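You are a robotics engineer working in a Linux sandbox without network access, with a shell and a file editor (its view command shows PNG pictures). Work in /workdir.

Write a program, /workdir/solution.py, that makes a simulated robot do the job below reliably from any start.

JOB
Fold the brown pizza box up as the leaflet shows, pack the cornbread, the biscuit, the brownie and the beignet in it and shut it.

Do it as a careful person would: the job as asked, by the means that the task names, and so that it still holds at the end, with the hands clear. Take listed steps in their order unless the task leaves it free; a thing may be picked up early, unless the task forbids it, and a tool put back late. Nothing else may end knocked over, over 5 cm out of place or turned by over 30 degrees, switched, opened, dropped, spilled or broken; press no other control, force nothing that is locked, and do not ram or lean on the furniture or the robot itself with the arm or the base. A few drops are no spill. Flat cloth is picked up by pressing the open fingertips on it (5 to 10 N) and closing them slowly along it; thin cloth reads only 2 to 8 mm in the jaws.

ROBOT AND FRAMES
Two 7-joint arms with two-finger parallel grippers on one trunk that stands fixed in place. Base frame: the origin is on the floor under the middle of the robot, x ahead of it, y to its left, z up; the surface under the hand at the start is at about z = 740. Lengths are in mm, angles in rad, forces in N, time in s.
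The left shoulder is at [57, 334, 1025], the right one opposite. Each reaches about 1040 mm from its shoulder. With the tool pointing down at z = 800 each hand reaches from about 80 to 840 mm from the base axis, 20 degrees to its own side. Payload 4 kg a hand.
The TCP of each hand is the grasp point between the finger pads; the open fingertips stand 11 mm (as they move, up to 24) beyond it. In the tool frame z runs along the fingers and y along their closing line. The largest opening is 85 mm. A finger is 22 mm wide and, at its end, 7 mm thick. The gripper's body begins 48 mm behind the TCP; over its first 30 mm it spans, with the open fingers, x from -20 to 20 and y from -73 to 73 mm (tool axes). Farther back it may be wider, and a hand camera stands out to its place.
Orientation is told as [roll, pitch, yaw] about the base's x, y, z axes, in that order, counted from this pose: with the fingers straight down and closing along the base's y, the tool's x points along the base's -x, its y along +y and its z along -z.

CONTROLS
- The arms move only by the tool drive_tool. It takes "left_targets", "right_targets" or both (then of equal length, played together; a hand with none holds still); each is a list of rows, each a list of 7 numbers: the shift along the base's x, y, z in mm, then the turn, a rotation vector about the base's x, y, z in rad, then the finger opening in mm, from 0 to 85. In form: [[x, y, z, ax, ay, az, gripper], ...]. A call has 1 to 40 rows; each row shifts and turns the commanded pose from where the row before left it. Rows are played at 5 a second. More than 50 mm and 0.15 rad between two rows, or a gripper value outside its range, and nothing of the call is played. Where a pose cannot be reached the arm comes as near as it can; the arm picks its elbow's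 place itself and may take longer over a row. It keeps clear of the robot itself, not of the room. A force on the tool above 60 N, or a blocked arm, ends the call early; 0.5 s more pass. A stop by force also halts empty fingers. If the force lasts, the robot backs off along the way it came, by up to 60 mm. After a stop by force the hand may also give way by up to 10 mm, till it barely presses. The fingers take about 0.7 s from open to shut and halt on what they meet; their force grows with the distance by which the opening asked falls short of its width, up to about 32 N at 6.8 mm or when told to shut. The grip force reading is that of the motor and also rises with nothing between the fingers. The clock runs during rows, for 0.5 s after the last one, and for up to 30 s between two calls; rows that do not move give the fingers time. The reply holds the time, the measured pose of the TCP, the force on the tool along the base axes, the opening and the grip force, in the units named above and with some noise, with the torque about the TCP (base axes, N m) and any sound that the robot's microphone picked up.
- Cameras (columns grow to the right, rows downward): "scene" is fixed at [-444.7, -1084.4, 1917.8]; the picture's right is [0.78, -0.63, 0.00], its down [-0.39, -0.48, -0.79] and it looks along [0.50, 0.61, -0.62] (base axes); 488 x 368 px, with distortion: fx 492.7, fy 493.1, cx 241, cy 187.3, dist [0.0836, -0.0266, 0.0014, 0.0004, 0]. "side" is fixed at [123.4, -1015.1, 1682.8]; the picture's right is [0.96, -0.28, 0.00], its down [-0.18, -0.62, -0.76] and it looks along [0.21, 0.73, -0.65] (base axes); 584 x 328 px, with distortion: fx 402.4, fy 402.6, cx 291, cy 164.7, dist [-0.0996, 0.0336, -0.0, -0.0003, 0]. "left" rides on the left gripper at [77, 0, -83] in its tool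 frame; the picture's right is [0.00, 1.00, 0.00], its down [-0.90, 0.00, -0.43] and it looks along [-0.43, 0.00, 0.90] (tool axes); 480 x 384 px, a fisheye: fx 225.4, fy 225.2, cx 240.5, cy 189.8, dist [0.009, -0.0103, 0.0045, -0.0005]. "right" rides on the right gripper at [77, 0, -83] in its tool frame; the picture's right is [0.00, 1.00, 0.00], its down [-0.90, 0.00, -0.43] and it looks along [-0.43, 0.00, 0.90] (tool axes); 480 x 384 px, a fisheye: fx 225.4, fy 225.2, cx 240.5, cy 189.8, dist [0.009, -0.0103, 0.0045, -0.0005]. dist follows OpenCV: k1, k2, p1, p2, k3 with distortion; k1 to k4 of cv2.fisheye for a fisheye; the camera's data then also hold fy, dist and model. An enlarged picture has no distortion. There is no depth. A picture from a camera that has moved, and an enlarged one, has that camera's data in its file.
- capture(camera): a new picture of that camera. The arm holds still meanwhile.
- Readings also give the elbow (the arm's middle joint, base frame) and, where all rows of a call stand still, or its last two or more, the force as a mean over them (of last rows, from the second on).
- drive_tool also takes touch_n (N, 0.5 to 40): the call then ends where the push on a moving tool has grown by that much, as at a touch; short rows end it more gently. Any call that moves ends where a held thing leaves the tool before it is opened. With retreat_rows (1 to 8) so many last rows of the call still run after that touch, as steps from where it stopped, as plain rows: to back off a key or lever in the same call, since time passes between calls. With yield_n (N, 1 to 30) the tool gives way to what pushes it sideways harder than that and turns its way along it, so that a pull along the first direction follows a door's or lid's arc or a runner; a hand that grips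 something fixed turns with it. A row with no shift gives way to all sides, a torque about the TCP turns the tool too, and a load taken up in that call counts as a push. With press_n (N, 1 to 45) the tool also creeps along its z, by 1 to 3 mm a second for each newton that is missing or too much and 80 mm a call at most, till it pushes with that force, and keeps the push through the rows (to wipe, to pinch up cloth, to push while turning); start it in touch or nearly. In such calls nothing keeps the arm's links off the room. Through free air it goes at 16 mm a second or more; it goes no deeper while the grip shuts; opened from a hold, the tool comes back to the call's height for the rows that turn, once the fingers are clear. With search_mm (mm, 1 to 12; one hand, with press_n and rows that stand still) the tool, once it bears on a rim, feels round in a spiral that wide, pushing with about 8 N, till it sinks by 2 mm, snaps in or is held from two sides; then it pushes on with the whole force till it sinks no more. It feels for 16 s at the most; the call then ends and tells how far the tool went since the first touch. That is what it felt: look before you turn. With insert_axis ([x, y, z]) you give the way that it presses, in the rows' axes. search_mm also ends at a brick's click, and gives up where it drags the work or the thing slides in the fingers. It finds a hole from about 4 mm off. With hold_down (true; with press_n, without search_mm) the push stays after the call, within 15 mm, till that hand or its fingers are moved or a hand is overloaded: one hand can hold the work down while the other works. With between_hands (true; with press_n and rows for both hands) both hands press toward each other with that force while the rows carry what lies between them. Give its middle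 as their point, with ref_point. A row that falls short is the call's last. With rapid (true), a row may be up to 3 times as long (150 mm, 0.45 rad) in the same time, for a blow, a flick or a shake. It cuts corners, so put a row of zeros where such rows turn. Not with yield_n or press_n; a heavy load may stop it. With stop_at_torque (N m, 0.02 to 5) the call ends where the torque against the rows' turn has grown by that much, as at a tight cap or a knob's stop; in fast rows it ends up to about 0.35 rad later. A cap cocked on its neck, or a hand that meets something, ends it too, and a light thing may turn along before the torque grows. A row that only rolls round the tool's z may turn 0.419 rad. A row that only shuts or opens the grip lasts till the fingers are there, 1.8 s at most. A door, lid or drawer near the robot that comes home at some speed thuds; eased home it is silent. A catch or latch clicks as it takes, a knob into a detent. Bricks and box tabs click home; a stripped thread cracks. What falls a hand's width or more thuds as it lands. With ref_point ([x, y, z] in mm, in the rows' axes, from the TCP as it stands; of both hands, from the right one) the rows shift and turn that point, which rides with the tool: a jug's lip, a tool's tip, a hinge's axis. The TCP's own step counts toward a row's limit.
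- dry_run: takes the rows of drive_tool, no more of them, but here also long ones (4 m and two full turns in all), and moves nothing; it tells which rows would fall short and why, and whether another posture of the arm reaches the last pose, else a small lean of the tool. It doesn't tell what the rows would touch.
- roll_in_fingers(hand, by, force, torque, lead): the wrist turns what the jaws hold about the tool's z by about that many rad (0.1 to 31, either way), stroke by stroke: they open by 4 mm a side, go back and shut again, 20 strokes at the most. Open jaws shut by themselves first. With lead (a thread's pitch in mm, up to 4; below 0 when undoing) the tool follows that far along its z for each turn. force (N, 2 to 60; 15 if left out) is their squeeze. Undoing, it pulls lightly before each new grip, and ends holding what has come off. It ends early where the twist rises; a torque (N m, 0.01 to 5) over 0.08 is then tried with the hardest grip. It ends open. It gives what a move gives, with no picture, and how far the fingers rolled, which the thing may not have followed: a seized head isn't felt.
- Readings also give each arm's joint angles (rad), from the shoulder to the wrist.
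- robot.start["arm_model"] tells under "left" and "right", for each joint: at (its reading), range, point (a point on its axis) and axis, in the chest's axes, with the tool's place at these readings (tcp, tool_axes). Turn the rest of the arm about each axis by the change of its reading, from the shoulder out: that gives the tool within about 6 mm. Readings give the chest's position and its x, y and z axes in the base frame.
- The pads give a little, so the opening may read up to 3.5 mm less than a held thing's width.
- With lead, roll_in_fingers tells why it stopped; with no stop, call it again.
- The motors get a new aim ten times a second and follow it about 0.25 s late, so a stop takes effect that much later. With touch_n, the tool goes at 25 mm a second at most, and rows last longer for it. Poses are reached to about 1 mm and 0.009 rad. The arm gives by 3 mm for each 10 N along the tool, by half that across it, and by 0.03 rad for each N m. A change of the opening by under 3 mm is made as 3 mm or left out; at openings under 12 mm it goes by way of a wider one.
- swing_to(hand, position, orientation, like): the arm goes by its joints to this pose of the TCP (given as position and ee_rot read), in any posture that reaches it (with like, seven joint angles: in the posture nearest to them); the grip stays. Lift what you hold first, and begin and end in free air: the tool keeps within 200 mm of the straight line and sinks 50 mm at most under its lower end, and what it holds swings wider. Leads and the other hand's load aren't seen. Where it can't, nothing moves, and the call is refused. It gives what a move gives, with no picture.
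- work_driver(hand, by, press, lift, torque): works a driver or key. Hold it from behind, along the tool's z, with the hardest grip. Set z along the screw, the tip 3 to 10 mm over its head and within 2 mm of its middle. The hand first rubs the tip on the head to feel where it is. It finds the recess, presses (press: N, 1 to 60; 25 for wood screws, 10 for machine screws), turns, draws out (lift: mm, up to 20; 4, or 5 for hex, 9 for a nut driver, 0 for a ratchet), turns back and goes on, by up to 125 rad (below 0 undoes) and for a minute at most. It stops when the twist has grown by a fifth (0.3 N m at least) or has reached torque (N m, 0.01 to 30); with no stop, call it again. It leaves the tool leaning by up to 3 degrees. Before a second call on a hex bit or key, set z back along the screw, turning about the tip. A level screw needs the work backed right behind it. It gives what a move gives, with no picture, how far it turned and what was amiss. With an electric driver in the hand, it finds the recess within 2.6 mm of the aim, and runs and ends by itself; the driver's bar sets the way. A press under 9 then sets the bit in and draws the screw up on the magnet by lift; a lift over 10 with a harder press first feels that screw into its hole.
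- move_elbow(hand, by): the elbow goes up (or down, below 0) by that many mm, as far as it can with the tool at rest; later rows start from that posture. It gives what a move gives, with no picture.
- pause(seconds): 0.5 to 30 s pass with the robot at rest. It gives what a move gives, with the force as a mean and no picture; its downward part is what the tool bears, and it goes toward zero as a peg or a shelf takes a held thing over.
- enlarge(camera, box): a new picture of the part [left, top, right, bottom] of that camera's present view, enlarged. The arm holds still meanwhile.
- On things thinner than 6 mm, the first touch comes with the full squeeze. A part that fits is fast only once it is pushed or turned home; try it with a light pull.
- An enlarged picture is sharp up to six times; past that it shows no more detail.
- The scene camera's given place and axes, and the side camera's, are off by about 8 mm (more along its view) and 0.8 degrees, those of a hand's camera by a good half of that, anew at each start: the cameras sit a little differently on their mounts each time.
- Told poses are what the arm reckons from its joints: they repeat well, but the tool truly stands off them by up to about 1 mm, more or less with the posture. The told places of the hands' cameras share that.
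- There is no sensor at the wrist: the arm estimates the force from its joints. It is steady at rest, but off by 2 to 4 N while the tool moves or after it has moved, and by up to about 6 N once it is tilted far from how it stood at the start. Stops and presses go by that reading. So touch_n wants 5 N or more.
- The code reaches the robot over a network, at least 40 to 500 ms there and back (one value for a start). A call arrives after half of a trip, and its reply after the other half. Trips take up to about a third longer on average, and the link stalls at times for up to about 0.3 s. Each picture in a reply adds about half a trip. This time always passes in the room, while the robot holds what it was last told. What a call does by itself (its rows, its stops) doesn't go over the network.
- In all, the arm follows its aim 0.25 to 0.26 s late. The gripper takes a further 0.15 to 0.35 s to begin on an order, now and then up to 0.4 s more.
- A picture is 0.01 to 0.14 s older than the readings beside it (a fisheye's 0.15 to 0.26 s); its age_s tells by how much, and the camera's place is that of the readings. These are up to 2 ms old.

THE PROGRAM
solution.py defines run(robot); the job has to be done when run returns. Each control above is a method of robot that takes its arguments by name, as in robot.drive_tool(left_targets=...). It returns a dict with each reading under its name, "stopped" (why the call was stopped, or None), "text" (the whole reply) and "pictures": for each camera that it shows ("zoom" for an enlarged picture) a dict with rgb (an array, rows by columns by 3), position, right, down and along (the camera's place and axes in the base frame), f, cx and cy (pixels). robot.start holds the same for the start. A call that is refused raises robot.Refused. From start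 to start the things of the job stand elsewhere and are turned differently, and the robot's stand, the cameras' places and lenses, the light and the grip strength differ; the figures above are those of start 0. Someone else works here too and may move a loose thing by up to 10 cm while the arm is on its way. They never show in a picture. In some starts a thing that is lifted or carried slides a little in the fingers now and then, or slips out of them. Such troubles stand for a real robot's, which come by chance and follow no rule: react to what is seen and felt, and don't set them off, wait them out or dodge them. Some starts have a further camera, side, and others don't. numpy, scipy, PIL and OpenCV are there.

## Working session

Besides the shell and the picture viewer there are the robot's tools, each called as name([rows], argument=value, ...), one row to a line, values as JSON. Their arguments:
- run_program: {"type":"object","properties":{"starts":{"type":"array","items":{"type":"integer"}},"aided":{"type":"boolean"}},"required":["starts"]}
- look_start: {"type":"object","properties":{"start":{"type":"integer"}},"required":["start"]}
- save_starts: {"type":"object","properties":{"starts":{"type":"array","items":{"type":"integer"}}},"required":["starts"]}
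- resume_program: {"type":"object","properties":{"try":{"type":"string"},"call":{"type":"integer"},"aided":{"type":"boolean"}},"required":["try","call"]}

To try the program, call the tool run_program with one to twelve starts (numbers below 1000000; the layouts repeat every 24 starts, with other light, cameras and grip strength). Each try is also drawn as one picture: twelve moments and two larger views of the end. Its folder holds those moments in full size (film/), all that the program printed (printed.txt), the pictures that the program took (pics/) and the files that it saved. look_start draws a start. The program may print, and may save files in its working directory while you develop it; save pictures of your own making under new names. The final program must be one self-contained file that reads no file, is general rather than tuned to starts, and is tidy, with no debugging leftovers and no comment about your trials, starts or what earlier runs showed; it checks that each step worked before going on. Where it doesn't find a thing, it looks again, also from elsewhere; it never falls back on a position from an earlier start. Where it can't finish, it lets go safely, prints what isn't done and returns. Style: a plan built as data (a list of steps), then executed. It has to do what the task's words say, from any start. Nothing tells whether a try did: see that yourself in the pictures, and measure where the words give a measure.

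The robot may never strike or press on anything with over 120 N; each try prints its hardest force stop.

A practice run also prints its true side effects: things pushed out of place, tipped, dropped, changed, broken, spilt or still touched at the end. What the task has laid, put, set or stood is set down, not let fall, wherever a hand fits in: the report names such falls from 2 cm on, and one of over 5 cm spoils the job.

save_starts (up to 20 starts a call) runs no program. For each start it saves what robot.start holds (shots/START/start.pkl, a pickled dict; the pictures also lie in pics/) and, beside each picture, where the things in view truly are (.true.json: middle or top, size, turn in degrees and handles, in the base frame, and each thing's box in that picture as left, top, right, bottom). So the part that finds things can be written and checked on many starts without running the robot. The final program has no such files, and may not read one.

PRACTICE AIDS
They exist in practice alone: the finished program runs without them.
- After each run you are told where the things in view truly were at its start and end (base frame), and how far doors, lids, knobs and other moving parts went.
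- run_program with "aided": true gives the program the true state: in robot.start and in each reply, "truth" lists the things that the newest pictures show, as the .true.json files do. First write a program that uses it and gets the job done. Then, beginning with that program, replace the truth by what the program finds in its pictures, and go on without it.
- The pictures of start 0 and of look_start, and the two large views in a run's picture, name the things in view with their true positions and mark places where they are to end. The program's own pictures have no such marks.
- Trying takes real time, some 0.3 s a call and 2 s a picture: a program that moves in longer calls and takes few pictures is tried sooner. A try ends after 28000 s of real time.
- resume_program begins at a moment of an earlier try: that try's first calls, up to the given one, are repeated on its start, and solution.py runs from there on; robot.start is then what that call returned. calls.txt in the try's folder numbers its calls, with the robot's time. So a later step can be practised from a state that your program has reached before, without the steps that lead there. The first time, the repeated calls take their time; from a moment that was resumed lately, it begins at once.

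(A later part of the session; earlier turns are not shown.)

run_program(starts=[48,49,50,51,52,53,54,55], aided=true)

```text
start 48: the program ran to its end; ended at 759 s after 377 calls; force stops 0; side effects: none; picture: runs/030_start48/film.png
truly, at the start (base frame, mm): brown pizza box middle [518.0, -96.0, 741.0], turned 166.0 degrees; cornbread middle [377.0, 259.0, 764.0], turned -89.0 degrees; brown pizza box inside top [518.0, -97.0, 743.0], turned 166.0 degrees; biscuit middle [372.0, 175.0, 765.0], turned -93.0 degrees; brownie middle [462.0, 255.0, 762.0], turned -96.0 degrees; beignet middle [457.0, 170.0, 764.0], turned -86.0 degrees; box leaflet middle [636.0, 332.0, 873.0], turned -91.0 degrees; brown pizza box right side middle [408.0, -68.0, 741.0], turned to -0.0 degrees (shut 90.0, open 0.0); brown pizza box right front ear middle [436.0, 46.0, 741.0], turned to -0.0 degrees (shut 90.0, open 0.0); blue serving board middle [417.0, 215.0, 745.0], turned -93.0 degrees; brown pizza box right back ear middle [379.0, -182.0, 741.0], turned to 0.0 degrees (shut 90.0, open 0.0); brown pizza box front wall middle [547.0, 20.0, 741.0], turned to -0.0 degrees (shut 90.0, open 0.0); brown pizza box wall top middle [555.0, 50.0, 741.0], turned to -0.0 degrees (shut 90.0, open 0.0); brown pizza box back wall middle [489.0, -211.0, 741.0], turned to -0.0 degrees (shut 90.0, open 0.0); brown pizza box inner wall middle [562.0, 79.0, 741.0], turned to -0.0 degrees (shut 90.0, open 0.0); brown pizza box right lid wing middle [360.0, -300.0, 741.0], turned to 0.0 degrees (shut 90.0, open 0.0)
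truly, at the end (base frame, mm): brown pizza box middle [472.0, -61.0, 741.0], turned 179.0 degrees; cornbread middle [509.0, -99.0, 757.0], turned -91.0 degrees; brown pizza box inside top [472.0, -62.0, 743.0], turned 179.0 degrees; biscuit middle [436.0, -99.0, 758.0], turned -67.0 degrees; brownie middle [511.0, -24.0, 755.0], turned -91.0 degrees; beignet middle [438.0, -25.0, 757.0], turned -92.0 degrees; brown pizza box lid middle [472.0, -66.0, 794.0], turned to 92.1 degrees (shut 90.0, open 0.0); brown pizza box wall top middle [474.0, 28.0, 797.0], turned to 86.8 degrees (shut 90.0, open 0.0); brown pizza box inner wall middle [474.0, 24.0, 770.0], turned to 92.5 degrees (shut 90.0, open 0.0); brown pizza box lid flap middle [474.0, 20.0, 768.0], turned to 88.1 degrees (shut 90.0, open 0.0); brown pizza box front wall middle [474.0, 31.0, 769.0], turned to 89.5 degrees (shut 90.0, open 0.0); brown pizza box right lid wing middle [390.0, -62.0, 772.0], turned to 89.2 degrees (shut 90.0, open 0.0); brown pizza box left lid wing middle [555.0, -64.0, 772.0], turned to 89.3 degrees (shut 90.0, open 0.0); brown pizza box right front ear middle [416.0, 28.0, 769.0], turned to 89.6 degrees (shut 90.0, open 0.0); brown pizza box right side middle [386.0, -60.0, 769.0], turned to 89.5 degrees (shut 90.0, open 0.0); brown pizza box left front ear middle [531.0, 27.0, 769.0], turned to 89.6 degrees (shut 90.0, open 0.0)
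truly, parts that move: brown pizza box right side turns from 90 (shut) to 0 (open) degrees: -0 at the start, -0 to 145.6 on the way, 89.5 at the end; brown pizza box right front ear turns from 90 (shut) to 0 (open) degrees: -0 at the start, -25.8 to 137.2 on the way, 89.6 at the end; brown pizza box right back ear turns from 90 (shut) to 0 (open) degrees: 0 at the start, -25.8 to 139.2 on the way, 89.6 at the end; brown pizza box front wall turns from 90 (shut) to 0 (open) degrees: -0 at the start, -0.1 to 90.7 on the way, 89.5 at the end; brown pizza box wall top turns from 90 (shut) to 0 (open) degrees: -0 at the start, -0 to 94.5 on the way, 86.8 at the end; brown pizza box back wall turns from 90 (shut) to 0 (open) degrees: -0 at the start, -1.4 to 90.4 on the way, 89.8 at the end; brown pizza box inner wall turns from 90 (shut) to 0 (open) degrees: -0 at the start, -0 to 121 on the way, 92.5 at the end; brown pizza box right lid wing turns from 90 (shut) to 0 (open) degrees: 0 at the start, 0 to 150.5 on the way, 89.2 at the end
The box is folded, packed and shut.

start 49: the program ran to its end; ended at 545 s after 359 calls; force stops 0; side effects: none; picture: runs/030_start49/film.png
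truly, at the start (base frame, mm): brown pizza box middle [494.0, -295.0, 741.0], turned 151.0 degrees; cornbread middle [327.0, 97.0, 764.0], turned -77.0 degrees; brown pizza box inside top [493.0, -296.0, 743.0], turned 151.0 degrees; biscuit middle [340.0, 13.0, 765.0], turned -81.0 degrees; brownie middle [411.0, 110.0, 762.0], turned -84.0 degrees; beignet middle [424.0, 26.0, 764.0], turned -74.0 degrees; box leaflet middle [591.0, 148.0, 873.0], turned -91.0 degrees; blue serving board middle [376.0, 61.0, 745.0], turned -81.0 degrees; brown pizza box front wall middle [551.0, -190.0, 741.0], turned to -0.0 degrees (shut 90.0, open 0.0); brown pizza box right side middle [394.0, -239.0, 741.0], turned to -0.0 degrees (shut 90.0, open 0.0); brown pizza box wall top middle [566.0, -163.0, 741.0], turned to -0.0 degrees (shut 90.0, open 0.0); brown pizza box right front ear middle [451.0, -136.0, 741.0], turned to -0.0 degrees (shut 90.0, open 0.0); brown pizza box inner wall middle [581.0, -136.0, 741.0], turned to -0.0 degrees (shut 90.0, open 0.0); brown pizza box left side middle [593.0, -350.0, 741.0], turned to -0.0 degrees (shut 90.0, open 0.0); brown pizza box left front ear middle [650.0, -247.0, 741.0], turned to -0.0 degrees (shut 90.0, open 0.0); brown pizza box back wall middle [436.0, -399.0, 741.0], turned to -0.0 degrees (shut 90.0, open 0.0)
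truly, at the end (base frame, mm): brown pizza box middle [422.0, -192.0, 742.0], turned -180.0 degrees; cornbread middle [327.0, 97.0, 764.0], turned -77.0 degrees; brown pizza box inside top [422.0, -194.0, 743.0], turned -180.0 degrees; biscuit middle [340.0, 13.0, 765.0], turned -81.0 degrees; brownie middle [411.0, 110.0, 762.0], turned -84.0 degrees; beignet middle [424.0, 26.0, 764.0], turned -74.0 degrees; brown pizza box wall top middle [422.0, -103.0, 796.0], turned to 93.0 degrees (shut 90.0, open 0.0); brown pizza box inner wall middle [422.0, -107.0, 769.0], turned to 86.3 degrees (shut 90.0, open 0.0); brown pizza box front wall middle [422.0, -100.0, 769.0], turned to 89.5 degrees (shut 90.0, open 0.0); brown pizza box left front ear middle [479.0, -103.0, 769.0], turned to 89.6 degrees (shut 90.0, open 0.0); brown pizza box right front ear middle [364.0, -104.0, 769.0], turned to 89.6 degrees (shut 90.0, open 0.0); brown pizza box left side middle [509.0, -192.0, 769.0], turned to 89.7 degrees (shut 90.0, open 0.0); brown pizza box right side middle [335.0, -192.0, 769.0], turned to 89.7 degrees (shut 90.0, open 0.0); brown pizza box right lid wing middle [340.0, -429.0, 763.0], turned to 88.6 degrees (shut 90.0, open 0.0); brown pizza box lid middle [423.0, -425.0, 741.0], turned to 0.0 degrees (shut 90.0, open 0.0); brown pizza box right back ear middle [365.0, -285.0, 769.0], turned to 80.6 degrees (shut 90.0, open 0.0)
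truly, parts that move: brown pizza box front wall turns from 90 (shut) to 0 (open) degrees: -0 at the start, -0.1 to 90.8 on the way, 89.5 at the end; brown pizza box right side turns from 90 (shut) to 0 (open) degrees: -0 at the start, -0 to 142.7 on the way, 89.7 at the end; brown pizza box wall top turns from 90 (shut) to 0 (open) degrees: -0 at the start, -0.1 to 94.5 on the way, 93 at the end; brown pizza box right front ear turns from 90 (shut) to 0 (open) degrees: -0 at the start, -17.7 to 139 on the way, 89.6 at the end; brown pizza box inner wall turns from 90 (shut) to 0 (open) degrees: -0 at the start, -0 to 123.3 on the way, 86.3 at the end; brown pizza box left side turns from 90 (shut) to 0 (open) degrees: -0 at the start, -0 to 143.1 on the way, 89.7 at the end; brown pizza box left front ear turns from 90 (shut) to 0 (open) degrees: -0 at the start, -18.8 to 137.6 on the way, 89.6 at the end; brown pizza box back wall turns from 90 (shut) to 0 (open) degrees: -0 at the start, -0.8 to 0.3 on the way, -0 at the end
fold the far wall up: the box does not slide into place
fold the far wing: stopped in row 2 (left hand): the arm was blocked; the commanded pose is now the measured one
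fold the far wing: stopped in row 3 (left hand): the arm was blocked; the commanded pose is now the measured one
fold the far wing: stopped in row 2 (left hand): the arm was blocked; the commanded pose is now the measured one
fold the far wing: stopped in row 2 (left hand): the arm was blocked; the commanded pose is now the measured one
Not done: fold the far wing; fold the flap; raise the back wall; pack the cornbread; pack the biscuit; pack the brownie; pack the beignet; check the packing; shut the lid

start 50: the program ran to its end; ended at 785 s after 420 calls; force stops 0; side effects: none; picture: runs/030_start50/film.png
truly, at the start (base frame, mm): brown pizza box middle [432.0, -233.0, 741.0], turned 174.0 degrees; cornbread middle [380.0, 136.0, 764.0], turned 111.0 degrees; brown pizza box inside top [432.0, -235.0, 743.0], turned 174.0 degrees; biscuit middle [356.0, 218.0, 765.0], turned 107.0 degrees; brownie middle [298.0, 112.0, 762.0], turned 104.0 degrees; beignet middle [274.0, 194.0, 764.0], turned 114.0 degrees; box leaflet middle [539.0, 235.0, 873.0], turned -90.0 degrees; brown pizza box left side middle [546.0, -244.0, 741.0], turned to -0.0 degrees (shut 90.0, open 0.0); brown pizza box left front ear middle [557.0, -127.0, 741.0], turned to -0.0 degrees (shut 90.0, open 0.0); brown pizza box front wall middle [444.0, -115.0, 741.0], turned to -0.0 degrees (shut 90.0, open 0.0); brown pizza box wall top middle [447.0, -84.0, 741.0], turned to -0.0 degrees (shut 90.0, open 0.0); brown pizza box inner wall middle [450.0, -54.0, 741.0], turned to -0.0 degrees (shut 90.0, open 0.0); blue serving board middle [327.0, 165.0, 745.0], turned 107.0 degrees; brown pizza box left back ear middle [534.0, -361.0, 741.0], turned to 0.0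 degrees (shut 90.0, open 0.0); brown pizza box back wall middle [421.0, -352.0, 741.0], turned to -0.0 degrees (shut 90.0, open 0.0); brown pizza box right side middle [319.0, -222.0, 741.0], turned to -0.0 degrees (shut 90.0, open 0.0)
truly, at the end (base frame, mm): brown pizza box middle [373.0, -98.0, 741.0], turned 179.0 degrees; cornbread middle [409.0, -135.0, 757.0], turned 89.0 degrees; brown pizza box inside top [373.0, -99.0, 743.0], turned 179.0 degrees; biscuit middle [337.0, -136.0, 758.0], turned 125.0 degrees; brownie middle [411.0, -60.0, 755.0], turned 89.0 degrees; beignet middle [338.0, -60.0, 757.0], turned 176.0 degrees; brown pizza box lid middle [373.0, -103.0, 793.0], turned to 92.3 degrees (shut 90.0, open 0.0); brown pizza box wall top middle [374.0, -9.0, 797.0], turned to 84.2 degrees (shut 90.0, open 0.0); brown pizza box inner wall middle [374.0, -13.0, 770.0], turned to 95.0 degrees (shut 90.0, open 0.0); brown pizza box lid flap middle [374.0, -17.0, 767.0], turned to 87.8 degrees (shut 90.0, open 0.0); brown pizza box front wall middle [375.0, -6.0, 769.0], turned to 89.5 degrees (shut 90.0, open 0.0); brown pizza box right lid wing middle [291.0, -99.0, 771.0], turned to 88.8 degrees (shut 90.0, open 0.0); brown pizza box left lid wing middle [456.0, -101.0, 771.0], turned to 88.1 degrees (shut 90.0, open 0.0); brown pizza box right side middle [287.0, -97.0, 769.0], turned to 89.5 degrees (shut 90.0, open 0.0); brown pizza box right front ear middle [317.0, -9.0, 769.0], turned to 89.6 degrees (shut 90.0, open 0.0); brown pizza box left side middle [460.0, -99.0, 769.0], turned to 89.5 degrees (shut 90.0, open 0.0)
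truly, parts that move: brown pizza box left side turns from 90 (shut) to 0 (open) degrees: -0 at the start, -0 to 142.5 on the way, 89.5 at the end; brown pizza box left front ear turns from 90 (shut) to 0 (open) degrees: -0 at the start, -17.4 to 136.9 on the way, 89.6 at the end; brown pizza box front wall turns from 90 (shut) to 0 (open) degrees: -0 at the start, -0.1 to 90.6 on the way, 89.5 at the end; brown pizza box wall top turns from 90 (shut) to 0 (open) degrees: -0 at the start, -0 to 92.6 on the way, 84.2 at the end; brown pizza box inner wall turns from 90 (shut) to 0 (open) degrees: -0 at the start, -0 to 122.8 on the way, 95 at the end; brown pizza box left back ear turns from 90 (shut) to 0 (open) degrees: 0 at the start, -17.4 to 137.2 on the way, 89.6 at the end; brown pizza box back wall turns from 90 (shut) to 0 (open) degrees: -0 at the start, -1.2 to 90.4 on the way, 89.9 at the end; brown pizza box right side turns from 90 (shut) to 0 (open) degrees: -0 at the start, -0 to 144.4 on the way, 89.5 at the end
pack the beignet: stopped in row 3 (left hand): the held thing left the tool; the commanded pose is now the measured one
The box is folded, packed and shut.

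start 51: the program ran to its end; ended at 707 s after 379 calls; force stops 0; side effects: none; picture: runs/030_start51/film.png
truly, at the start (base frame, mm): brown pizza box middle [474.0, -191.0, 741.0], turned 176.0 degrees; cornbread middle [322.0, 203.0, 764.0], turned -86.0 degrees; brown pizza box inside top [474.0, -193.0, 743.0], turned 176.0 degrees; biscuit middle [323.0, 118.0, 765.0], turned -90.0 degrees; brownie middle [407.0, 204.0, 762.0], turned -93.0 degrees; beignet middle [408.0, 119.0, 764.0], turned -83.0 degrees; box leaflet middle [584.0, 280.0, 873.0], turned -92.0 degrees; brown pizza box left side middle [588.0, -200.0, 741.0], turned to -0.0 degrees (shut 90.0, open 0.0); brown pizza box front wall middle [483.0, -72.0, 741.0], turned to -0.0 degrees (shut 90.0, open 0.0); brown pizza box left front ear middle [596.0, -83.0, 741.0], turned to -0.0 degrees (shut 90.0, open 0.0); brown pizza box wall top middle [485.0, -42.0, 741.0], turned to -0.0 degrees (shut 90.0, open 0.0); brown pizza box back wall middle [465.0, -310.0, 741.0], turned to -0.0 degrees (shut 90.0, open 0.0); brown pizza box right side middle [360.0, -183.0, 741.0], turned to -0.0 degrees (shut 90.0, open 0.0); brown pizza box left back ear middle [579.0, -317.0, 741.0], turned to 0.0 degrees (shut 90.0, open 0.0); brown pizza box inner wall middle [487.0, -11.0, 741.0], turned to -0.0 degrees (shut 90.0, open 0.0); brown pizza box right front ear middle [369.0, -66.0, 741.0], turned to -0.0 degrees (shut 90.0, open 0.0)
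truly, at the end (base frame, mm): brown pizza box middle [424.0, -63.0, 741.0], turned 179.0 degrees; cornbread middle [462.0, -102.0, 757.0], turned -91.0 degrees; brown pizza box inside top [424.0, -65.0, 743.0], turned 179.0 degrees; biscuit middle [388.0, -101.0, 758.0], turned -67.0 degrees; brownie middle [462.0, -29.0, 755.0], turned -91.0 degrees; beignet middle [390.0, -29.0, 757.0], turned -90.0 degrees; brown pizza box lid middle [424.0, -70.0, 794.0], turned to 93.8 degrees (shut 90.0, open 0.0); brown pizza box wall top middle [425.0, 25.0, 797.0], turned to 84.9 degrees (shut 90.0, open 0.0); brown pizza box inner wall middle [425.0, 22.0, 770.0], turned to 94.4 degrees (shut 90.0, open 0.0); brown pizza box lid flap middle [425.0, 17.0, 768.0], turned to 86.1 degrees (shut 90.0, open 0.0); brown pizza box front wall middle [425.0, 29.0, 769.0], turned to 89.5 degrees (shut 90.0, open 0.0); brown pizza box right lid wing middle [342.0, -66.0, 772.0], turned to 90.4 degrees (shut 90.0, open 0.0); brown pizza box left lid wing middle [507.0, -68.0, 772.0], turned to 88.1 degrees (shut 90.0, open 0.0); brown pizza box left side middle [511.0, -64.0, 769.0], turned to 89.6 degrees (shut 90.0, open 0.0); brown pizza box right side middle [337.0, -62.0, 769.0], turned to 89.6 degrees (shut 90.0, open 0.0); brown pizza box left front ear middle [482.0, 25.0, 769.0], turned to 89.6 degrees (shut 90.0, open 0.0)
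truly, parts that move: brown pizza box left side turns from 90 (shut) to 0 (open) degrees: -0 at the start, -0 to 141.9 on the way, 89.6 at the end; brown pizza box front wall turns from 90 (shut) to 0 (open) degrees: -0 at the start, -0.1 to 90.6 on the way, 89.5 at the end; brown pizza box left front ear turns from 90 (shut) to 0 (open) degrees: -0 at the start, -14.9 to 138.1 on the way, 89.6 at the end; brown pizza box wall top turns from 90 (shut) to 0 (open) degrees: -0 at the start, -0 to 94.5 on the way, 84.9 at the end; brown pizza box back wall turns from 90 (shut) to 0 (open) degrees: -0 at the start, -1.1 to 90.5 on the way, 88 at the end; brown pizza box right side turns from 90 (shut) to 0 (open) degrees: -0 at the start, -0 to 143.6 on the way, 89.6 at the end; brown pizza box left back ear turns from 90 (shut) to 0 (open) degrees: 0 at the start, -14.9 to 136.5 on the way, 89.5 at the end; brown pizza box inner wall turns from 90 (shut) to 0 (open) degrees: -0 at the start, -0 to 120.8 on the way, 94.4 at the end
The box is folded, packed and shut.

start 52: the program ran to its end; ended at 814 s after 467 calls; force stops 0; side effects: none; picture: runs/030_start52/film.png
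truly, at the start (base frame, mm): brown pizza box middle [319.0, -231.0, 741.0], turned 179.0 degrees; cornbread middle [354.0, 118.0, 764.0], turned 80.0 degrees; brown pizza box inside top [319.0, -233.0, 743.0], turned 179.0 degrees; biscuit middle [375.0, 200.0, 765.0], turned 76.0 degrees; brownie middle [272.0, 139.0, 762.0], turned 73.0 degrees; beignet middle [293.0, 221.0, 764.0], turned 83.0 degrees; box leaflet middle [539.0, 185.0, 873.0], turned -90.0 degrees; blue serving board middle [324.0, 169.0, 745.0], turned 76.0 degrees; brown pizza box left front ear middle [435.0, -116.0, 741.0], turned to -0.0 degrees (shut 90.0, open 0.0); brown pizza box front wall middle [321.0, -112.0, 741.0], turned to -0.0 degrees (shut 90.0, open 0.0); brown pizza box wall top middle [322.0, -81.0, 741.0], turned to -0.0 degrees (shut 90.0, open 0.0); brown pizza box left side middle [433.0, -234.0, 741.0], turned to -0.0 degrees (shut 90.0, open 0.0); brown pizza box inner wall middle [322.0, -51.0, 741.0], turned to -0.0 degrees (shut 90.0, open 0.0); brown pizza box right front ear middle [207.0, -112.0, 741.0], turned to -0.0 degrees (shut 90.0, open 0.0); brown pizza box left back ear middle [431.0, -351.0, 741.0], turned to 0.0 degrees (shut 90.0, open 0.0); door lever middle [672.0, 611.0, 1021.0], turned to -0.0 degrees (shut 0.0, open 40.0)
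truly, at the end (base frame, mm): brown pizza box middle [368.0, -148.0, 741.0], turned 180.0 degrees; cornbread middle [403.0, -185.0, 757.0], turned 90.0 degrees; brown pizza box inside top [368.0, -149.0, 743.0], turned 180.0 degrees; biscuit middle [331.0, -186.0, 758.0], turned 131.0 degrees; brownie middle [404.0, -109.0, 755.0], turned 90.0 degrees; beignet middle [330.0, -113.0, 757.0], turned 179.0 degrees; brown pizza box lid middle [368.0, -155.0, 793.0], turned to 94.4 degrees (shut 90.0, open 0.0); brown pizza box wall top middle [368.0, -59.0, 797.0], turned to 85.4 degrees (shut 90.0, open 0.0); brown pizza box inner wall middle [368.0, -63.0, 770.0], turned to 93.8 degrees (shut 90.0, open 0.0); brown pizza box lid flap middle [368.0, -68.0, 767.0], turned to 85.5 degrees (shut 90.0, open 0.0); brown pizza box front wall middle [368.0, -56.0, 769.0], turned to 89.5 degrees (shut 90.0, open 0.0); brown pizza box right lid wing middle [286.0, -152.0, 771.0], turned to 91.0 degrees (shut 90.0, open 0.0); brown pizza box left lid wing middle [450.0, -153.0, 771.0], turned to 89.0 degrees (shut 90.0, open 0.0); brown pizza box right side middle [281.0, -147.0, 769.0], turned to 89.7 degrees (shut 90.0, open 0.0); brown pizza box right front ear middle [311.0, -59.0, 769.0], turned to 89.6 degrees (shut 90.0, open 0.0); brown pizza box left side middle [455.0, -148.0, 769.0], turned to 89.7 degrees (shut 90.0, open 0.0)
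truly, parts that move: brown pizza box left front ear turns from 90 (shut) to 0 (open) degrees: -0 at the start, -24.3 to 136 on the way, 89.6 at the end; brown pizza box front wall turns from 90 (shut) to 0 (open) degrees: -0 at the start, -0.1 to 90.7 on the way, 89.5 at the end; brown pizza box wall top turns from 90 (shut) to 0 (open) degrees: -0 at the start, -0 to 94.4 on the way, 85.4 at the end; brown pizza box left side turns from 90 (shut) to 0 (open) degrees: -0 at the start, -0 to 145.1 on the way, 89.7 at the end; brown pizza box inner wall turns from 90 (shut) to 0 (open) degrees: -0 at the start, -0 to 120.9 on the way, 93.8 at the end; brown pizza box right front ear turns from 90 (shut) to 0 (open) degrees: -0 at the start, -19.6 to 138.3 on the way, 89.6 at the end; brown pizza box left back ear turns from 90 (shut) to 0 (open) degrees: 0 at the start, -24.2 to 137.6 on the way, 89.5 at the end; door lever turns from 0 (shut) to 40 (open) degrees: -0 at the start, -0 to -0 on the way, -0 at the end
fold the near wing: a hand cannot reach its place
fold the near wing: a hand cannot reach its place
pack the brownie: stopped in row 5 (left hand): the held thing left the tool; the commanded pose is now the measured one
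pack the beignet: stopped in row 3 (left hand): the held thing left the tool; the commanded pose is now the measured one
The box is folded, packed and shut.

start 53: the program ran to its end; ended at 39 s after 30 calls; force stops 0; side effects: none; picture: runs/030_start53/film.png
truly, at the start (base frame, mm): brown pizza box middle [343.0, -198.0, 741.0], turned -163.0 degrees; cornbread middle [369.0, 254.0, 764.0], turned 174.0 degrees; brown pizza box inside top [343.0, -199.0, 743.0], turned -163.0 degrees; biscuit middle [285.0, 268.0, 765.0], turned 170.0 degrees; brownie middle [355.0, 170.0, 762.0], turned 167.0 degrees; beignet middle [271.0, 184.0, 764.0], turned 177.0 degrees; box leaflet middle [539.0, 235.0, 873.0], turned -90.0 degrees; blue serving board middle [320.0, 219.0, 745.0], turned 170.0 degrees; brown pizza box left front ear middle [417.0, -52.0, 741.0], turned to -0.0 degrees (shut 90.0, open 0.0); brown pizza box left side middle [452.0, -164.0, 741.0], turned to -0.0 degrees (shut 90.0, open 0.0); brown pizza box front wall middle [307.0, -84.0, 741.0], turned to -0.0 degrees (shut 90.0, open 0.0); brown pizza box wall top middle [298.0, -54.0, 741.0], turned to -0.0 degrees (shut 90.0, open 0.0); brown pizza box inner wall middle [289.0, -25.0, 741.0], turned to -0.0 degrees (shut 90.0, open 0.0); brown pizza box left back ear middle [487.0, -276.0, 741.0], turned to 0.0 degrees (shut 90.0, open 0.0); brown pizza box back wall middle [378.0, -312.0, 741.0], turned to -0.0 degrees (shut 90.0, open 0.0); brown pizza box right front ear middle [199.0, -119.0, 741.0], turned to -0.0 degrees (shut 90.0, open 0.0)
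truly, at the end (base frame, mm): brown pizza box middle [343.0, -198.0, 741.0], turned -163.0 degrees; cornbread middle [369.0, 254.0, 764.0], turned 174.0 degrees; brown pizza box inside top [343.0, -199.0, 743.0], turned -163.0 degrees; biscuit middle [285.0, 268.0, 765.0], turned 170.0 degrees; brownie middle [355.0, 170.0, 762.0], turned 167.0 degrees; beignet middle [271.0, 184.0, 764.0], turned 177.0 degrees; brown pizza box back wall middle [378.0, -312.0, 741.0], turned to -0.0 degrees (shut 90.0, open 0.0); brown pizza box left back ear middle [487.0, -276.0, 741.0], turned to 0.0 degrees (shut 90.0, open 0.0); brown pizza box lid middle [412.0, -420.0, 741.0], turned to 0.0 degrees (shut 90.0, open 0.0); brown pizza box left lid wing middle [512.0, -393.0, 741.0], turned to 0.0 degrees (shut 90.0, open 0.0); brown pizza box left front ear middle [417.0, -52.0, 741.0], turned to -0.0 degrees (shut 90.0, open 0.0); brown pizza box left side middle [452.0, -164.0, 741.0], turned to -0.0 degrees (shut 90.0, open 0.0); brown pizza box inner wall middle [289.0, -25.0, 741.0], turned to -0.0 degrees (shut 90.0, open 0.0); brown pizza box wall top middle [298.0, -54.0, 741.0], turned to -0.0 degrees (shut 90.0, open 0.0); brown pizza box right back ear middle [269.0, -344.0, 741.0], turned to 0.0 degrees (shut 90.0, open 0.0); box leaflet middle [539.0, 235.0, 873.0], turned -90.0 degrees
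truly, parts that move: brown pizza box left front ear turns from 90 (shut) to 0 (open) degrees: -0 at the start, -0 to -0 on the way, -0 at the end; brown pizza box left side turns from 90 (shut) to 0 (open) degrees: -0 at the start, -0 to -0 on the way, -0 at the end; brown pizza box front wall turns from 90 (shut) to 0 (open) degrees: -0 at the start, -0 to -0 on the way, -0 at the end; brown pizza box wall top turns from 90 (shut) to 0 (open) degrees: -0 at the start, -0 to -0 on the way, -0 at the end; brown pizza box inner wall turns from 90 (shut) to 0 (open) degrees: -0 at the start, -0 to -0 on the way, -0 at the end; brown pizza box left back ear turns from 90 (shut) to 0 (open) degrees: 0 at the start, 0 to 0 on the way, 0 at the end; brown pizza box back wall turns from 90 (shut) to 0 (open) degrees: -0 at the start, -0 to -0 on the way, -0 at the end; brown pizza box right front ear turns from 90 (shut) to 0 (open) degrees: -0 at the start, -0 to -0 on the way, -0 at the end
find the blank: a hand cannot reach its place
find the blank: a hand cannot reach its place
find the blank: a hand cannot reach its place
find the blank: a hand cannot reach its place
Not done: find the blank; fold the far wall up; fold the near wall up; fold the back ears in; fold the front ears in; roll the front wall and lock it; fold the near wing; fold the far wing; fold the flap; raise the back wall; pack the cornbread; pack the biscuit; pack the brownie; pack the beignet; check the packing; shut the lid

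start 54: the program ran to its end; ended at 675 s after 406 calls; force stops 0; side effects: none; picture: runs/030_start54/film.png
truly, at the start (base frame, mm): brown pizza box middle [524.0, -257.0, 741.0], turned 177.0 degrees; cornbread middle [418.0, 132.0, 764.0], turned 87.0 degrees; brown pizza box inside top [524.0, -259.0, 743.0], turned 177.0 degrees; biscuit middle [428.0, 216.0, 765.0], turned 83.0 degrees; brownie middle [334.0, 141.0, 762.0], turned 80.0 degrees; beignet middle [344.0, 226.0, 764.0], turned 90.0 degrees; box leaflet middle [589.0, 185.0, 873.0], turned -90.0 degrees; brown pizza box right side middle [410.0, -250.0, 741.0], turned to -0.0 degrees (shut 90.0, open 0.0); blue serving board middle [381.0, 179.0, 745.0], turned 83.0 degrees; brown pizza box back wall middle [517.0, -376.0, 741.0], turned to -0.0 degrees (shut 90.0, open 0.0); brown pizza box right back ear middle [403.0, -368.0, 741.0], turned to 0.0 degrees (shut 90.0, open 0.0); brown pizza box front wall middle [531.0, -138.0, 741.0], turned to -0.0 degrees (shut 90.0, open 0.0); brown pizza box right front ear middle [417.0, -133.0, 741.0], turned to -0.0 degrees (shut 90.0, open 0.0); brown pizza box left side middle [638.0, -264.0, 741.0], turned to -0.0 degrees (shut 90.0, open 0.0); brown pizza box wall top middle [533.0, -107.0, 741.0], turned to -0.0 degrees (shut 90.0, open 0.0); brown pizza box left back ear middle [631.0, -381.0, 741.0], turned to 0.0 degrees (shut 90.0, open 0.0)
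truly, at the end (base frame, mm): brown pizza box middle [419.0, -142.0, 741.0], turned 180.0 degrees; brown pizza box inside top [419.0, -144.0, 743.0], turned 180.0 degrees; brownie middle [455.0, -108.0, 755.0], turned 90.0 degrees; beignet middle [384.0, -107.0, 757.0], turned 90.0 degrees; brown pizza box lid middle [419.0, -149.0, 793.0], turned to 94.1 degrees (shut 90.0, open 0.0); brown pizza box wall top middle [420.0, -54.0, 797.0], turned to 84.5 degrees (shut 90.0, open 0.0); brown pizza box inner wall middle [420.0, -57.0, 770.0], turned to 94.7 degrees (shut 90.0, open 0.0); brown pizza box lid flap middle [420.0, -62.0, 767.0], turned to 85.8 degrees (shut 90.0, open 0.0); brown pizza box front wall middle [420.0, -50.0, 769.0], turned to 89.5 degrees (shut 90.0, open 0.0); brown pizza box left lid wing middle [502.0, -147.0, 771.0], turned to 88.1 degrees (shut 90.0, open 0.0); brown pizza box right lid wing middle [336.0, -146.0, 771.0], turned to 88.8 degrees (shut 90.0, open 0.0); brown pizza box left side middle [506.0, -143.0, 769.0], turned to 89.6 degrees (shut 90.0, open 0.0); brown pizza box right side middle [332.0, -141.0, 769.0], turned to 89.6 degrees (shut 90.0, open 0.0); brown pizza box left front ear middle [477.0, -54.0, 769.0], turned to 89.6 degrees (shut 90.0, open 0.0); brown pizza box right front ear middle [362.0, -53.0, 769.0], turned to 89.6 degrees (shut 90.0, open 0.0); brown pizza box back wall middle [418.0, -235.0, 769.0], turned to 88.1 degrees (shut 90.0, open 0.0)
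truly, parts that move: brown pizza box right side turns from 90 (shut) to 0 (open) degrees: -0 at the start, -0 to 142.7 on the way, 89.6 at the end; brown pizza box back wall turns from 90 (shut) to 0 (open) degrees: -0 at the start, -0.8 to 90.4 on the way, 88.1 at the end; brown pizza box right back ear turns from 90 (shut) to 0 (open) degrees: 0 at the start, -17.7 to 137.4 on the way, 89.5 at the end; brown pizza box front wall turns from 90 (shut) to 0 (open) degrees: -0 at the start, -0.1 to 90.6 on the way, 89.5 at the end; brown pizza box right front ear turns from 90 (shut) to 0 (open) degrees: -0 at the start, -17.7 to 138.5 on the way, 89.6 at the end; brown pizza box left side turns from 90 (shut) to 0 (open) degrees: -0 at the start, -0 to 142.4 on the way, 89.6 at the end; brown pizza box wall top turns from 90 (shut) to 0 (open) degrees: -0 at the start, -0 to 94.4 on the way, 84.5 at the end; brown pizza box left back ear turns from 90 (shut) to 0 (open) degrees: 0 at the start, -17 to 136.5 on the way, 89.5 at the end
pack the beignet: the beignet has been moved
The box is folded, packed and shut.

start 55: the program ran to its end; ended at 796 s after 401 calls; force stops 0; side effects: none; picture: runs/030_start55/film.png
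truly, at the start (base frame, mm): brown pizza box middle [384.0, -175.0, 741.0], turned -153.0 degrees; cornbread middle [282.0, 273.0, 764.0], turned -88.0 degrees; brown pizza box inside top [384.0, -176.0, 743.0], turned -153.0 degrees; biscuit middle [280.0, 188.0, 765.0], turned -92.0 degrees; brownie middle [367.0, 270.0, 762.0], turned -95.0 degrees; beignet middle [365.0, 185.0, 764.0], turned -85.0 degrees; brown pizza box left side middle [485.0, -122.0, 741.0], turned to -0.0 degrees (shut 90.0, open 0.0); box leaflet middle [533.0, 292.0, 873.0], turned -88.0 degrees; brown pizza box left back ear middle [539.0, -227.0, 741.0], turned to 0.0 degrees (shut 90.0, open 0.0); brown pizza box left front ear middle [431.0, -18.0, 741.0], turned to -0.0 degrees (shut 90.0, open 0.0); brown pizza box back wall middle [438.0, -281.0, 741.0], turned to -0.0 degrees (shut 90.0, open 0.0); brown pizza box front wall middle [329.0, -69.0, 741.0], turned to -0.0 degrees (shut 90.0, open 0.0); brown pizza box wall top middle [315.0, -41.0, 741.0], turned to -0.0 degrees (shut 90.0, open 0.0); brown pizza box left lid wing middle [584.0, -338.0, 741.0], turned to 0.0 degrees (shut 90.0, open 0.0); brown pizza box inner wall middle [301.0, -14.0, 741.0], turned to -0.0 degrees (shut 90.0, open 0.0); blue serving board middle [324.0, 229.0, 745.0], turned -92.0 degrees
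truly, at the end (base frame, mm): brown pizza box middle [372.0, -59.0, 741.0], turned 179.0 degrees; cornbread middle [409.0, -100.0, 757.0], turned -1.0 degrees; biscuit middle [337.0, -100.0, 758.0], turned -28.0 degrees; brownie middle [410.0, -25.0, 755.0], turned -91.0 degrees; beignet middle [339.0, -24.0, 757.0], turned -92.0 degrees; brown pizza box lid middle [372.0, -66.0, 793.0], turned to 94.4 degrees (shut 90.0, open 0.0); brown pizza box wall top middle [374.0, 29.0, 797.0], turned to 82.2 degrees (shut 90.0, open 0.0); brown pizza box inner wall middle [374.0, 25.0, 770.0], turned to 97.0 degrees (shut 90.0, open 0.0); brown pizza box lid flap middle [373.0, 21.0, 767.0], turned to 85.5 degrees (shut 90.0, open 0.0); brown pizza box front wall middle [374.0, 33.0, 769.0], turned to 89.5 degrees (shut 90.0, open 0.0); brown pizza box right lid wing middle [290.0, -62.0, 771.0], turned to 89.8 degrees (shut 90.0, open 0.0); brown pizza box left lid wing middle [455.0, -65.0, 771.0], turned to 89.2 degrees (shut 90.0, open 0.0); brown pizza box right side middle [286.0, -58.0, 769.0], turned to 89.6 degrees (shut 90.0, open 0.0); brown pizza box left side middle [459.0, -61.0, 769.0], turned to 89.6 degrees (shut 90.0, open 0.0); brown pizza box right front ear middle [316.0, 30.0, 769.0], turned to 89.6 degrees (shut 90.0, open 0.0); brown pizza box left front ear middle [431.0, 28.0, 769.0], turned to 89.6 degrees (shut 90.0, open 0.0)
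truly, parts that move: brown pizza box left side turns from 90 (shut) to 0 (open) degrees: -0 at the start, -0 to 142.4 on the way, 89.6 at the end; brown pizza box left back ear turns from 90 (shut) to 0 (open) degrees: 0 at the start, -17 to 137 on the way, 89.5 at the end; brown pizza box left front ear turns from 90 (shut) to 0 (open) degrees: -0 at the start, -17 to 136.7 on the way, 89.6 at the end; brown pizza box back wall turns from 90 (shut) to 0 (open) degrees: -0 at the start, -0.5 to 90.4 on the way, 87.8 at the end; brown pizza box front wall turns from 90 (shut) to 0 (open) degrees: -0 at the start, -0.1 to 90.6 on the way, 89.5 at the end; brown pizza box wall top turns from 90 (shut) to 0 (open) degrees: -0 at the start, -0 to 90.4 on the way, 82.2 at the end; brown pizza box left lid wing turns from 90 (shut) to 0 (open) degrees: 0 at the start, 0 to 150.4 on the way, 89.2 at the end; brown pizza box inner wall turns from 90 (shut) to 0 (open) degrees: -0 at the start, -0 to 123.4 on the way, 97 at the end
The box is folded, packed and shut.
```

```bash
cd /workdir/runs; head -14 030_start53/log.txt | cut -c1-420; grep -A8 "left_joint" 030_start53/printed.txt | head -3; echo; awk '/===== 1 /,/===== 2 /' 030_start49/log.txt | grep -E "LOOK|TABLE|PRINT" | cut -c1-150; grep TABLE 030_start49/log.txt
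```

```text
===== 0 find the blank t0.0 real 0
 t6 tra unwind:211 l[464,281,273] F[-1,0,-1] w0/20 | beig(271,184,764,0) bisc(285,268,765,0) box(343,-198,741,17,0) brow(355,170,762,0) corn(369,254,764,0)
 t11 tra unwind:211 r[449,-97,308] F[-1,0,-0] w0/14 | 
 t13 tra survey:1131 l[350,60,299] F[-2,2,1] w0/20 r[349,-261,300] F[-2,2,-1] w0/15 | 
 t15 tra survey:1131 l[395,29,280] F[-2,0,1] w0/20 e[-45,34,20] r[410,-304,273] F[-2,1,1] w0/15 e[-30,21,13] |  !left hand out of reach, approached as far as the arm can: row 2 (row 2: joint 1 at its end (1 is at the shoulder); short by 21.0 mm and 0.0 rad)
 t16 tra survey:1131 l[398,28,280] F[-2,0,1] w0/20 e[-42,34,20] r[425,-314,267] F[-2,1,1] w0/15 e[-15,11,7] |  !left hand out of reach, approached as far as the arm can: row 1 (row 1: joint 1 at its end (1 is at the shoulder); short by 27.0 mm and 0.0 rad)
 t16 tra survey:1131 l[399,28,280] F[-2,0,1] w0/20 e[-41,33,20] r[432,-320,263] F[-2,1,-0] w0/15 e[-8,5,3] |  !left hand out of reach, approached as far as the arm can: row 1 (row 1: joint 1 at its end (1 is at the shoulder); short by 27.0 mm and 0.017 rad)
PRINT find the blank: a hand cannot reach its place
 t18 tra recover:1154 l[399,28,280] F[-2,0,1] w0/20 r[432,-320,264] F[-2,1,0] w0/16 | 
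 t19 tra unwind:211 l[400,29,280] F[-1,0,-0] w0/20 | 
 t20 tra unwind:211 r[432,-319,264] F[-2,1,0] w0/15 | 
 t21 tra survey:1131 l[398,28,282] F[-1,1,-0] w0/20 e[48,28,-18] r[404,-320,276] F[-1,-0,1] w0/15 e[54,-0,-24] |  !left hand out of reach, approached as far as the arm can: row 1 (row 1: joint 1 at its end (1 is at the shoulder); short by 17.0 mm and 0.017 rad)
 t22 tra survey:1131 l[391,25,285] F[-1,-0,0] w0/20 e[41,26,-15] r[378,-320,288] F[-0,0,-1] w0/15 e[28,0,-12] |  !left hand out of reach, approached as far as the arm can: row 1 (row 1: joint 1 at its end (1 is at the shoulder); short by 21.0 mm and 0.017 rad)
 t23 tra survey:1131 l[388,22,287] F[-1,-0,0] w0/20 e[38,23,-13] r[364,-320,294] F[-1,0,0] w0/15 e[14,0,-6] |  !left hand out of reach, approached as far as the arm can: row 1 (row 1: joint 1 at its end (1 is at the shoulder); short by 22.0 mm and 0.017 rad)

LOOK 2 [ 493.3 -295.1  -28.9] err [-0.3 -0.5 -0.1] lE[266,11,1206] j7 -2.4 rE[191,-431,1412] j7 -0.8 
LOOK 3 [ 459.5 -298.3  -15.2] err [-0.4 -0.6 -0. ] lE[212,24,1270] j7 -2.5 rE[178,-395,1423] j7 -1.0 
LOOK 4 [ 459.5 -298.2  -15.2] err [-0.3 -0.6 -0.1] lE[246,43,1270] j7 -2.1 rE[173,-389,1426] j7 -1.3 
LOOK 5 [ 459.6 -298.3  -15.3] err [-0.4 -0.3 -0.3] lE[266,53,1265] j7 -2.3 rE[210,-449,1399] j7 -0.8 
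LOOK 6 [ 438.1 -298.2   -7.4] err [-0.6 -0.9 -0.1] lE[214,22,1267] j7 -2.5 rE[179,-395,1423] j7 -1.0 
LOOK 7 [ 438.8 -298.2   -7.5] err [ 0.2 -0.8 -0.1] lE[236,32,1264] j7 -2.3 rE[180,-393,1423] j7 -1.1 
LOOK 8 [ 438.4 -298.2   -7.4] err [-0.6 -1.2 -0.4] lE[237,55,1290] j7 -2.3 rE[219,-455,1394] j7 -0.8 
LOOK 9 [ 432.5 -297.3   -5.7] err [-0.5 -0.4 -0. ] lE[212,21,1267] j7 -2.5 rE[177,-397,1423] j7 -1.0 
LOOK 10 [ 432.9 -297.2   -5.8] err [-0.1 -0.4 -0.2] lE[232,29,1263] j7 -2.3 rE[181,-396,1423] j7 -1.1 
LOOK 11 [ 432.2 -297.5   -5.8] err [-0.8 -0.5  0.2] lE[230,55,1294] j7 -2.3 rE[223,-453,1393] j7 -0.8 
LOOK 12 [ 430.8 -296.9   -5.4] err [-0.4 -0.9 -0.1] lE[213,22,1267] j7 -2.5 rE[176,-396,1424] j7 -1.0 
LOOK 13 [ 431.3 -297.1   -5.5] err [ 0.1 -1.1 -0.1] lE[228,29,1265] j7 -2.3 rE[182,-395,1422] j7 -1.1 
LOOK 14 [ 430.7 -296.9   -5.4] err [-0.3 -0.9 -0.4] lE[228,54,1295] j7 -2.3 rE[219,-454,1394] j7 -0.8 
LOOK 15 [ 425.7 -296.5   -4.2] err [-0.4 -0.8  0.2] lE[211,20,1267] j7 -2.5 rE[175,-396,1424] j7 -1.0 
LOOK 16 [ 425.  -296.8   -4.2] err [-1.  -0.8 -0.2] lE[221,56,1301] j7 -2.3 rE[223,-453,1393] j7 -0.8 
LOOK 17 [ 421.3 -296.    -3.5] err [ 0.  -0.7 -0. ] lE[211,21,1268] j7 -2.5 rE[177,-396,1424] j7 -1.0 
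LOOK 18 [ 420.9 -296.1   -3.4] err [-0.1 -1.1 -0.4] lE[216,55,1302] j7 -2.3 rE[219,-455,1394] j7 -0.8 
LOOK 19 [ 420.1 -295.7   -3.1] err [ 0.  -1.1 -0. ] lE[211,20,1266] j7 -2.5 rE[176,-396,1424] j7 -1.0 
LOOK 20 [ 420.  -295.5   -3.1] err [ 0.  -0.5 -0.1] lE[215,55,1304] j7 -2.3 rE[223,-452,1393] j7 -0.8 
LOOK 21 [ 417.5 -295.7   -2.6] err [-0.6 -0.5  0. ] lE[210,19,1266] j7 -2.5 rE[177,-396,1423] j7 -1.0 
PRINT fold the far wall up: the box does not slide into place
LOOK 22 [ 417.6 -295.6   -2.6] err [-0.4 -0.4  0. ] FW=1 lE[221,23,1263] j7 -2.4 rE[178,-394,1424] j7 -1.1 
LOOK 23 [ 417.4 -295.9   -2.6] err [-0.6 -0.9  0.4] lE[211,56,1307] j7 -2.3 rE[220,-454,1394] j7 -0.8 
LOOK 24 [ 409.7 -295.9   -0.8] err [-0.3 -0.5 -0. ] lE[212,20,1265] j7 -2.5 rE[176,-396,1424] j7 -1.0 
LOOK 25 [ 409.8 -296.4   -0.9] err [-0.2 -1.  -0.1] lE[218,58,1304] j7 -2.1 rE[322,-324,1354] j7 -1.6 
LOOK 26 [ 409.7 -294.2   -0.9] err [-0.7 -0.6  0.1] FW=84 lE[215,23,1268] j7 -2.4 rE[171,-408,1423] j7 -1.1 
TABLE 252.5495332306955 -59.173024924168544 [ 493.5 -295.2  -29. ] [-0.4 -4.5  3.2  0.2  0.4 -0.1] [ 2.5  2.4 -3.8  0.1  0.4  0.3]
```

```bash
cd /workdir/runs; awk '/===== 6 /,/===== 8 /' 030_start49/log.txt | tail -n +14 | cut -c1-250 | head -32
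```

```text
LOOK 42 [ 425.1 -209.     0.1] err [-0.2 -1.1 -0. ] lE[221,58,1302] j7 -2.3 rE[217,-428,1403] j7 -1.1 
 t432 tra drag:702 l[-0,30,17] F[1,-2,-1] w0/19 r[0,-270,17] F[-0,1,-0] w0/18 | 
 t434 pre drag:703 l[-0,29,3] F[1,-1,4] w0/14 e[0,-0,3] r[0,-271,3] F[-0,1,7] w0/14 e[0,-0,3] | 
 t435 pre drag:703 l[-0,29,3] F[-0,1,14] w0/14 e[1,-1,10] r[0,-271,3] F[-1,2,14] w0/14 e[0,-0,7] | 
 t436 dra drag:704 l[-5,57,3] F[2,-6,13] w0/14 e[2,-6,10] r[-3,-243,3] F[1,-5,13] w0/14 e[4,-4,6] | box(423,-189,741,0,0)
 t438 tra watch:663 l[-1,31,130] F[2,-3,-2] w0/19 r[-0,-270,131] F[1,1,-1] w0/19 | box(422,-187,741,0,0)
 t440 tra watch:666 l[-0,20,174] F[-0,-1,0] w0/18 r[0,-200,175] F[1,-1,-1] w0/19 | 
LOOK 43 [ 421.5 -187.7    0.2] err [-0.9 -1.1 -0.1] lE[204,81,1332] j7 -2.3 rE[165,-367,1431] j7 -1.4 
 t443 tra hover:675 l[-144,-230,102] F[-1,0,1] w0/19 r[20,-250,100] F[-0,-0,0] w0/18 | 
LOOK 44 [ 420.8 -187.6    0.4] err [-1.3 -1.   0.2] lE[148,-32,1221] j7 -2.7 rE[241,-489,1370] j7 -0.9 
 t446 tra crease:767 l[-143,-230,15] F[1,-2,-0] w0/19 r[20,-250,18] F[1,1,0] w0/18 | 
 t447 pre crease:769 r[21,-250,6] F[-2,1,13] w0/14 e[0,-0,5] l[-142,-230,3] F[-0,-0,3] w0/19 e[1,0,5] | box(422,-187,742,0,0)
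 t448 pre crease:769 r[21,-250,6] F[-4,1,32] w0/14 e[1,-0,13] | 
 t450  crease:772 l[-134,-231,3] F[-13,1,6] w0/19 e[-11,-1,5] r[21,-250,6] F[3,2,30] w0/14 e[5,-0,13] | 
 t453  crease:773 l[-117,-231,37] F[-10,3,3] w0/19 e[-10,-1,3] | nwg49
 t455  crease:774 l[-146,-230,4] F[0,-3,0] w0/19 | nwg20
 t459  crease:776 l[-100,-230,35] F[-3,-0,-3] w0/18 e[-4,-0,-1] | nwg84
 t461  crease:780 l[-61,-231,20] F[-3,1,3] w0/18 e[-2,-1,4] | box(422,-187,741,0,0) nwg148
 t469  crease:782 l[-60,-231,20] F[-3,0,2] w0/19 r[21,-250,6] F[3,2,30] w0/14 | box(422,-187,742,0,0) nwg150
 t472  crease:783 l[-123,-230,103] F[-1,-2,-1] w0/19 | nwg89
 t474 tra crease:785 r[14,-249,100] F[0,1,-2] w0/18 | box(421,-187,742,0,0)
 t475 tra watch:663 l[-122,-231,132] F[1,-1,-0] w0/19 r[15,-250,130] F[-1,0,-1] w0/18 | 
 t478 tra watch:666 l[-1,20,173] F[2,-0,0] w0/19 r[-0,-200,175] F[1,0,-2] w0/18 | 
LOOK 45 [ 420.5 -187.    -0. ] err [-0.2 -0.1  0. ] nwg=89 lE[207,74,1325] j7 -2.3 rE[168,-373,1429] j7 -1.3 
  -> True {'FR': 90, 'WT': 90, 'IW': 90, 'NW': 90, 'nwg': 89, 'nbe': 83, 'nfe': 90, 'FW': 90, 'fbe': 83, 'ffe': 90}
===== 7 fold the far wing t477.8 real 807
 t481 tra hover:675 r[143,-249,99] F[-1,1,0] w0/18 l[-20,-230,100] F[-3,-1,-2] w0/18 | 
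LOOK 46 [ 421.1 -187.    -0.1] err [ 0.4 -0.1 -0.1] lE[236,-14,1191] j7 -2.5 rE[318,-402,1350] j7 -1.4 
 t483 tra crease:767 r[143,-251,13] F[-0,-1,-0] w0/19 l[-20,-230,18] F[2,-1,-2] w0/19 | 
 t484 pre crease:769 l[-20,-231,7] F[-1,1,6] w0/14 e[0,-1,6] r[142,-250,-0] F[-2,2,8] w0/18 e[0,0,4] | box(421,-187,741,0,0)
 t486 pre crease:769 l[-20,-231,7] F[0,0,15] w0/15 e[2,-5,17] | box(421,-187,742,0,0)
 t487 pre crease:769 l[-20,-231,6] F[0,2,25] w0/14 e[4,-8,29] | 
```

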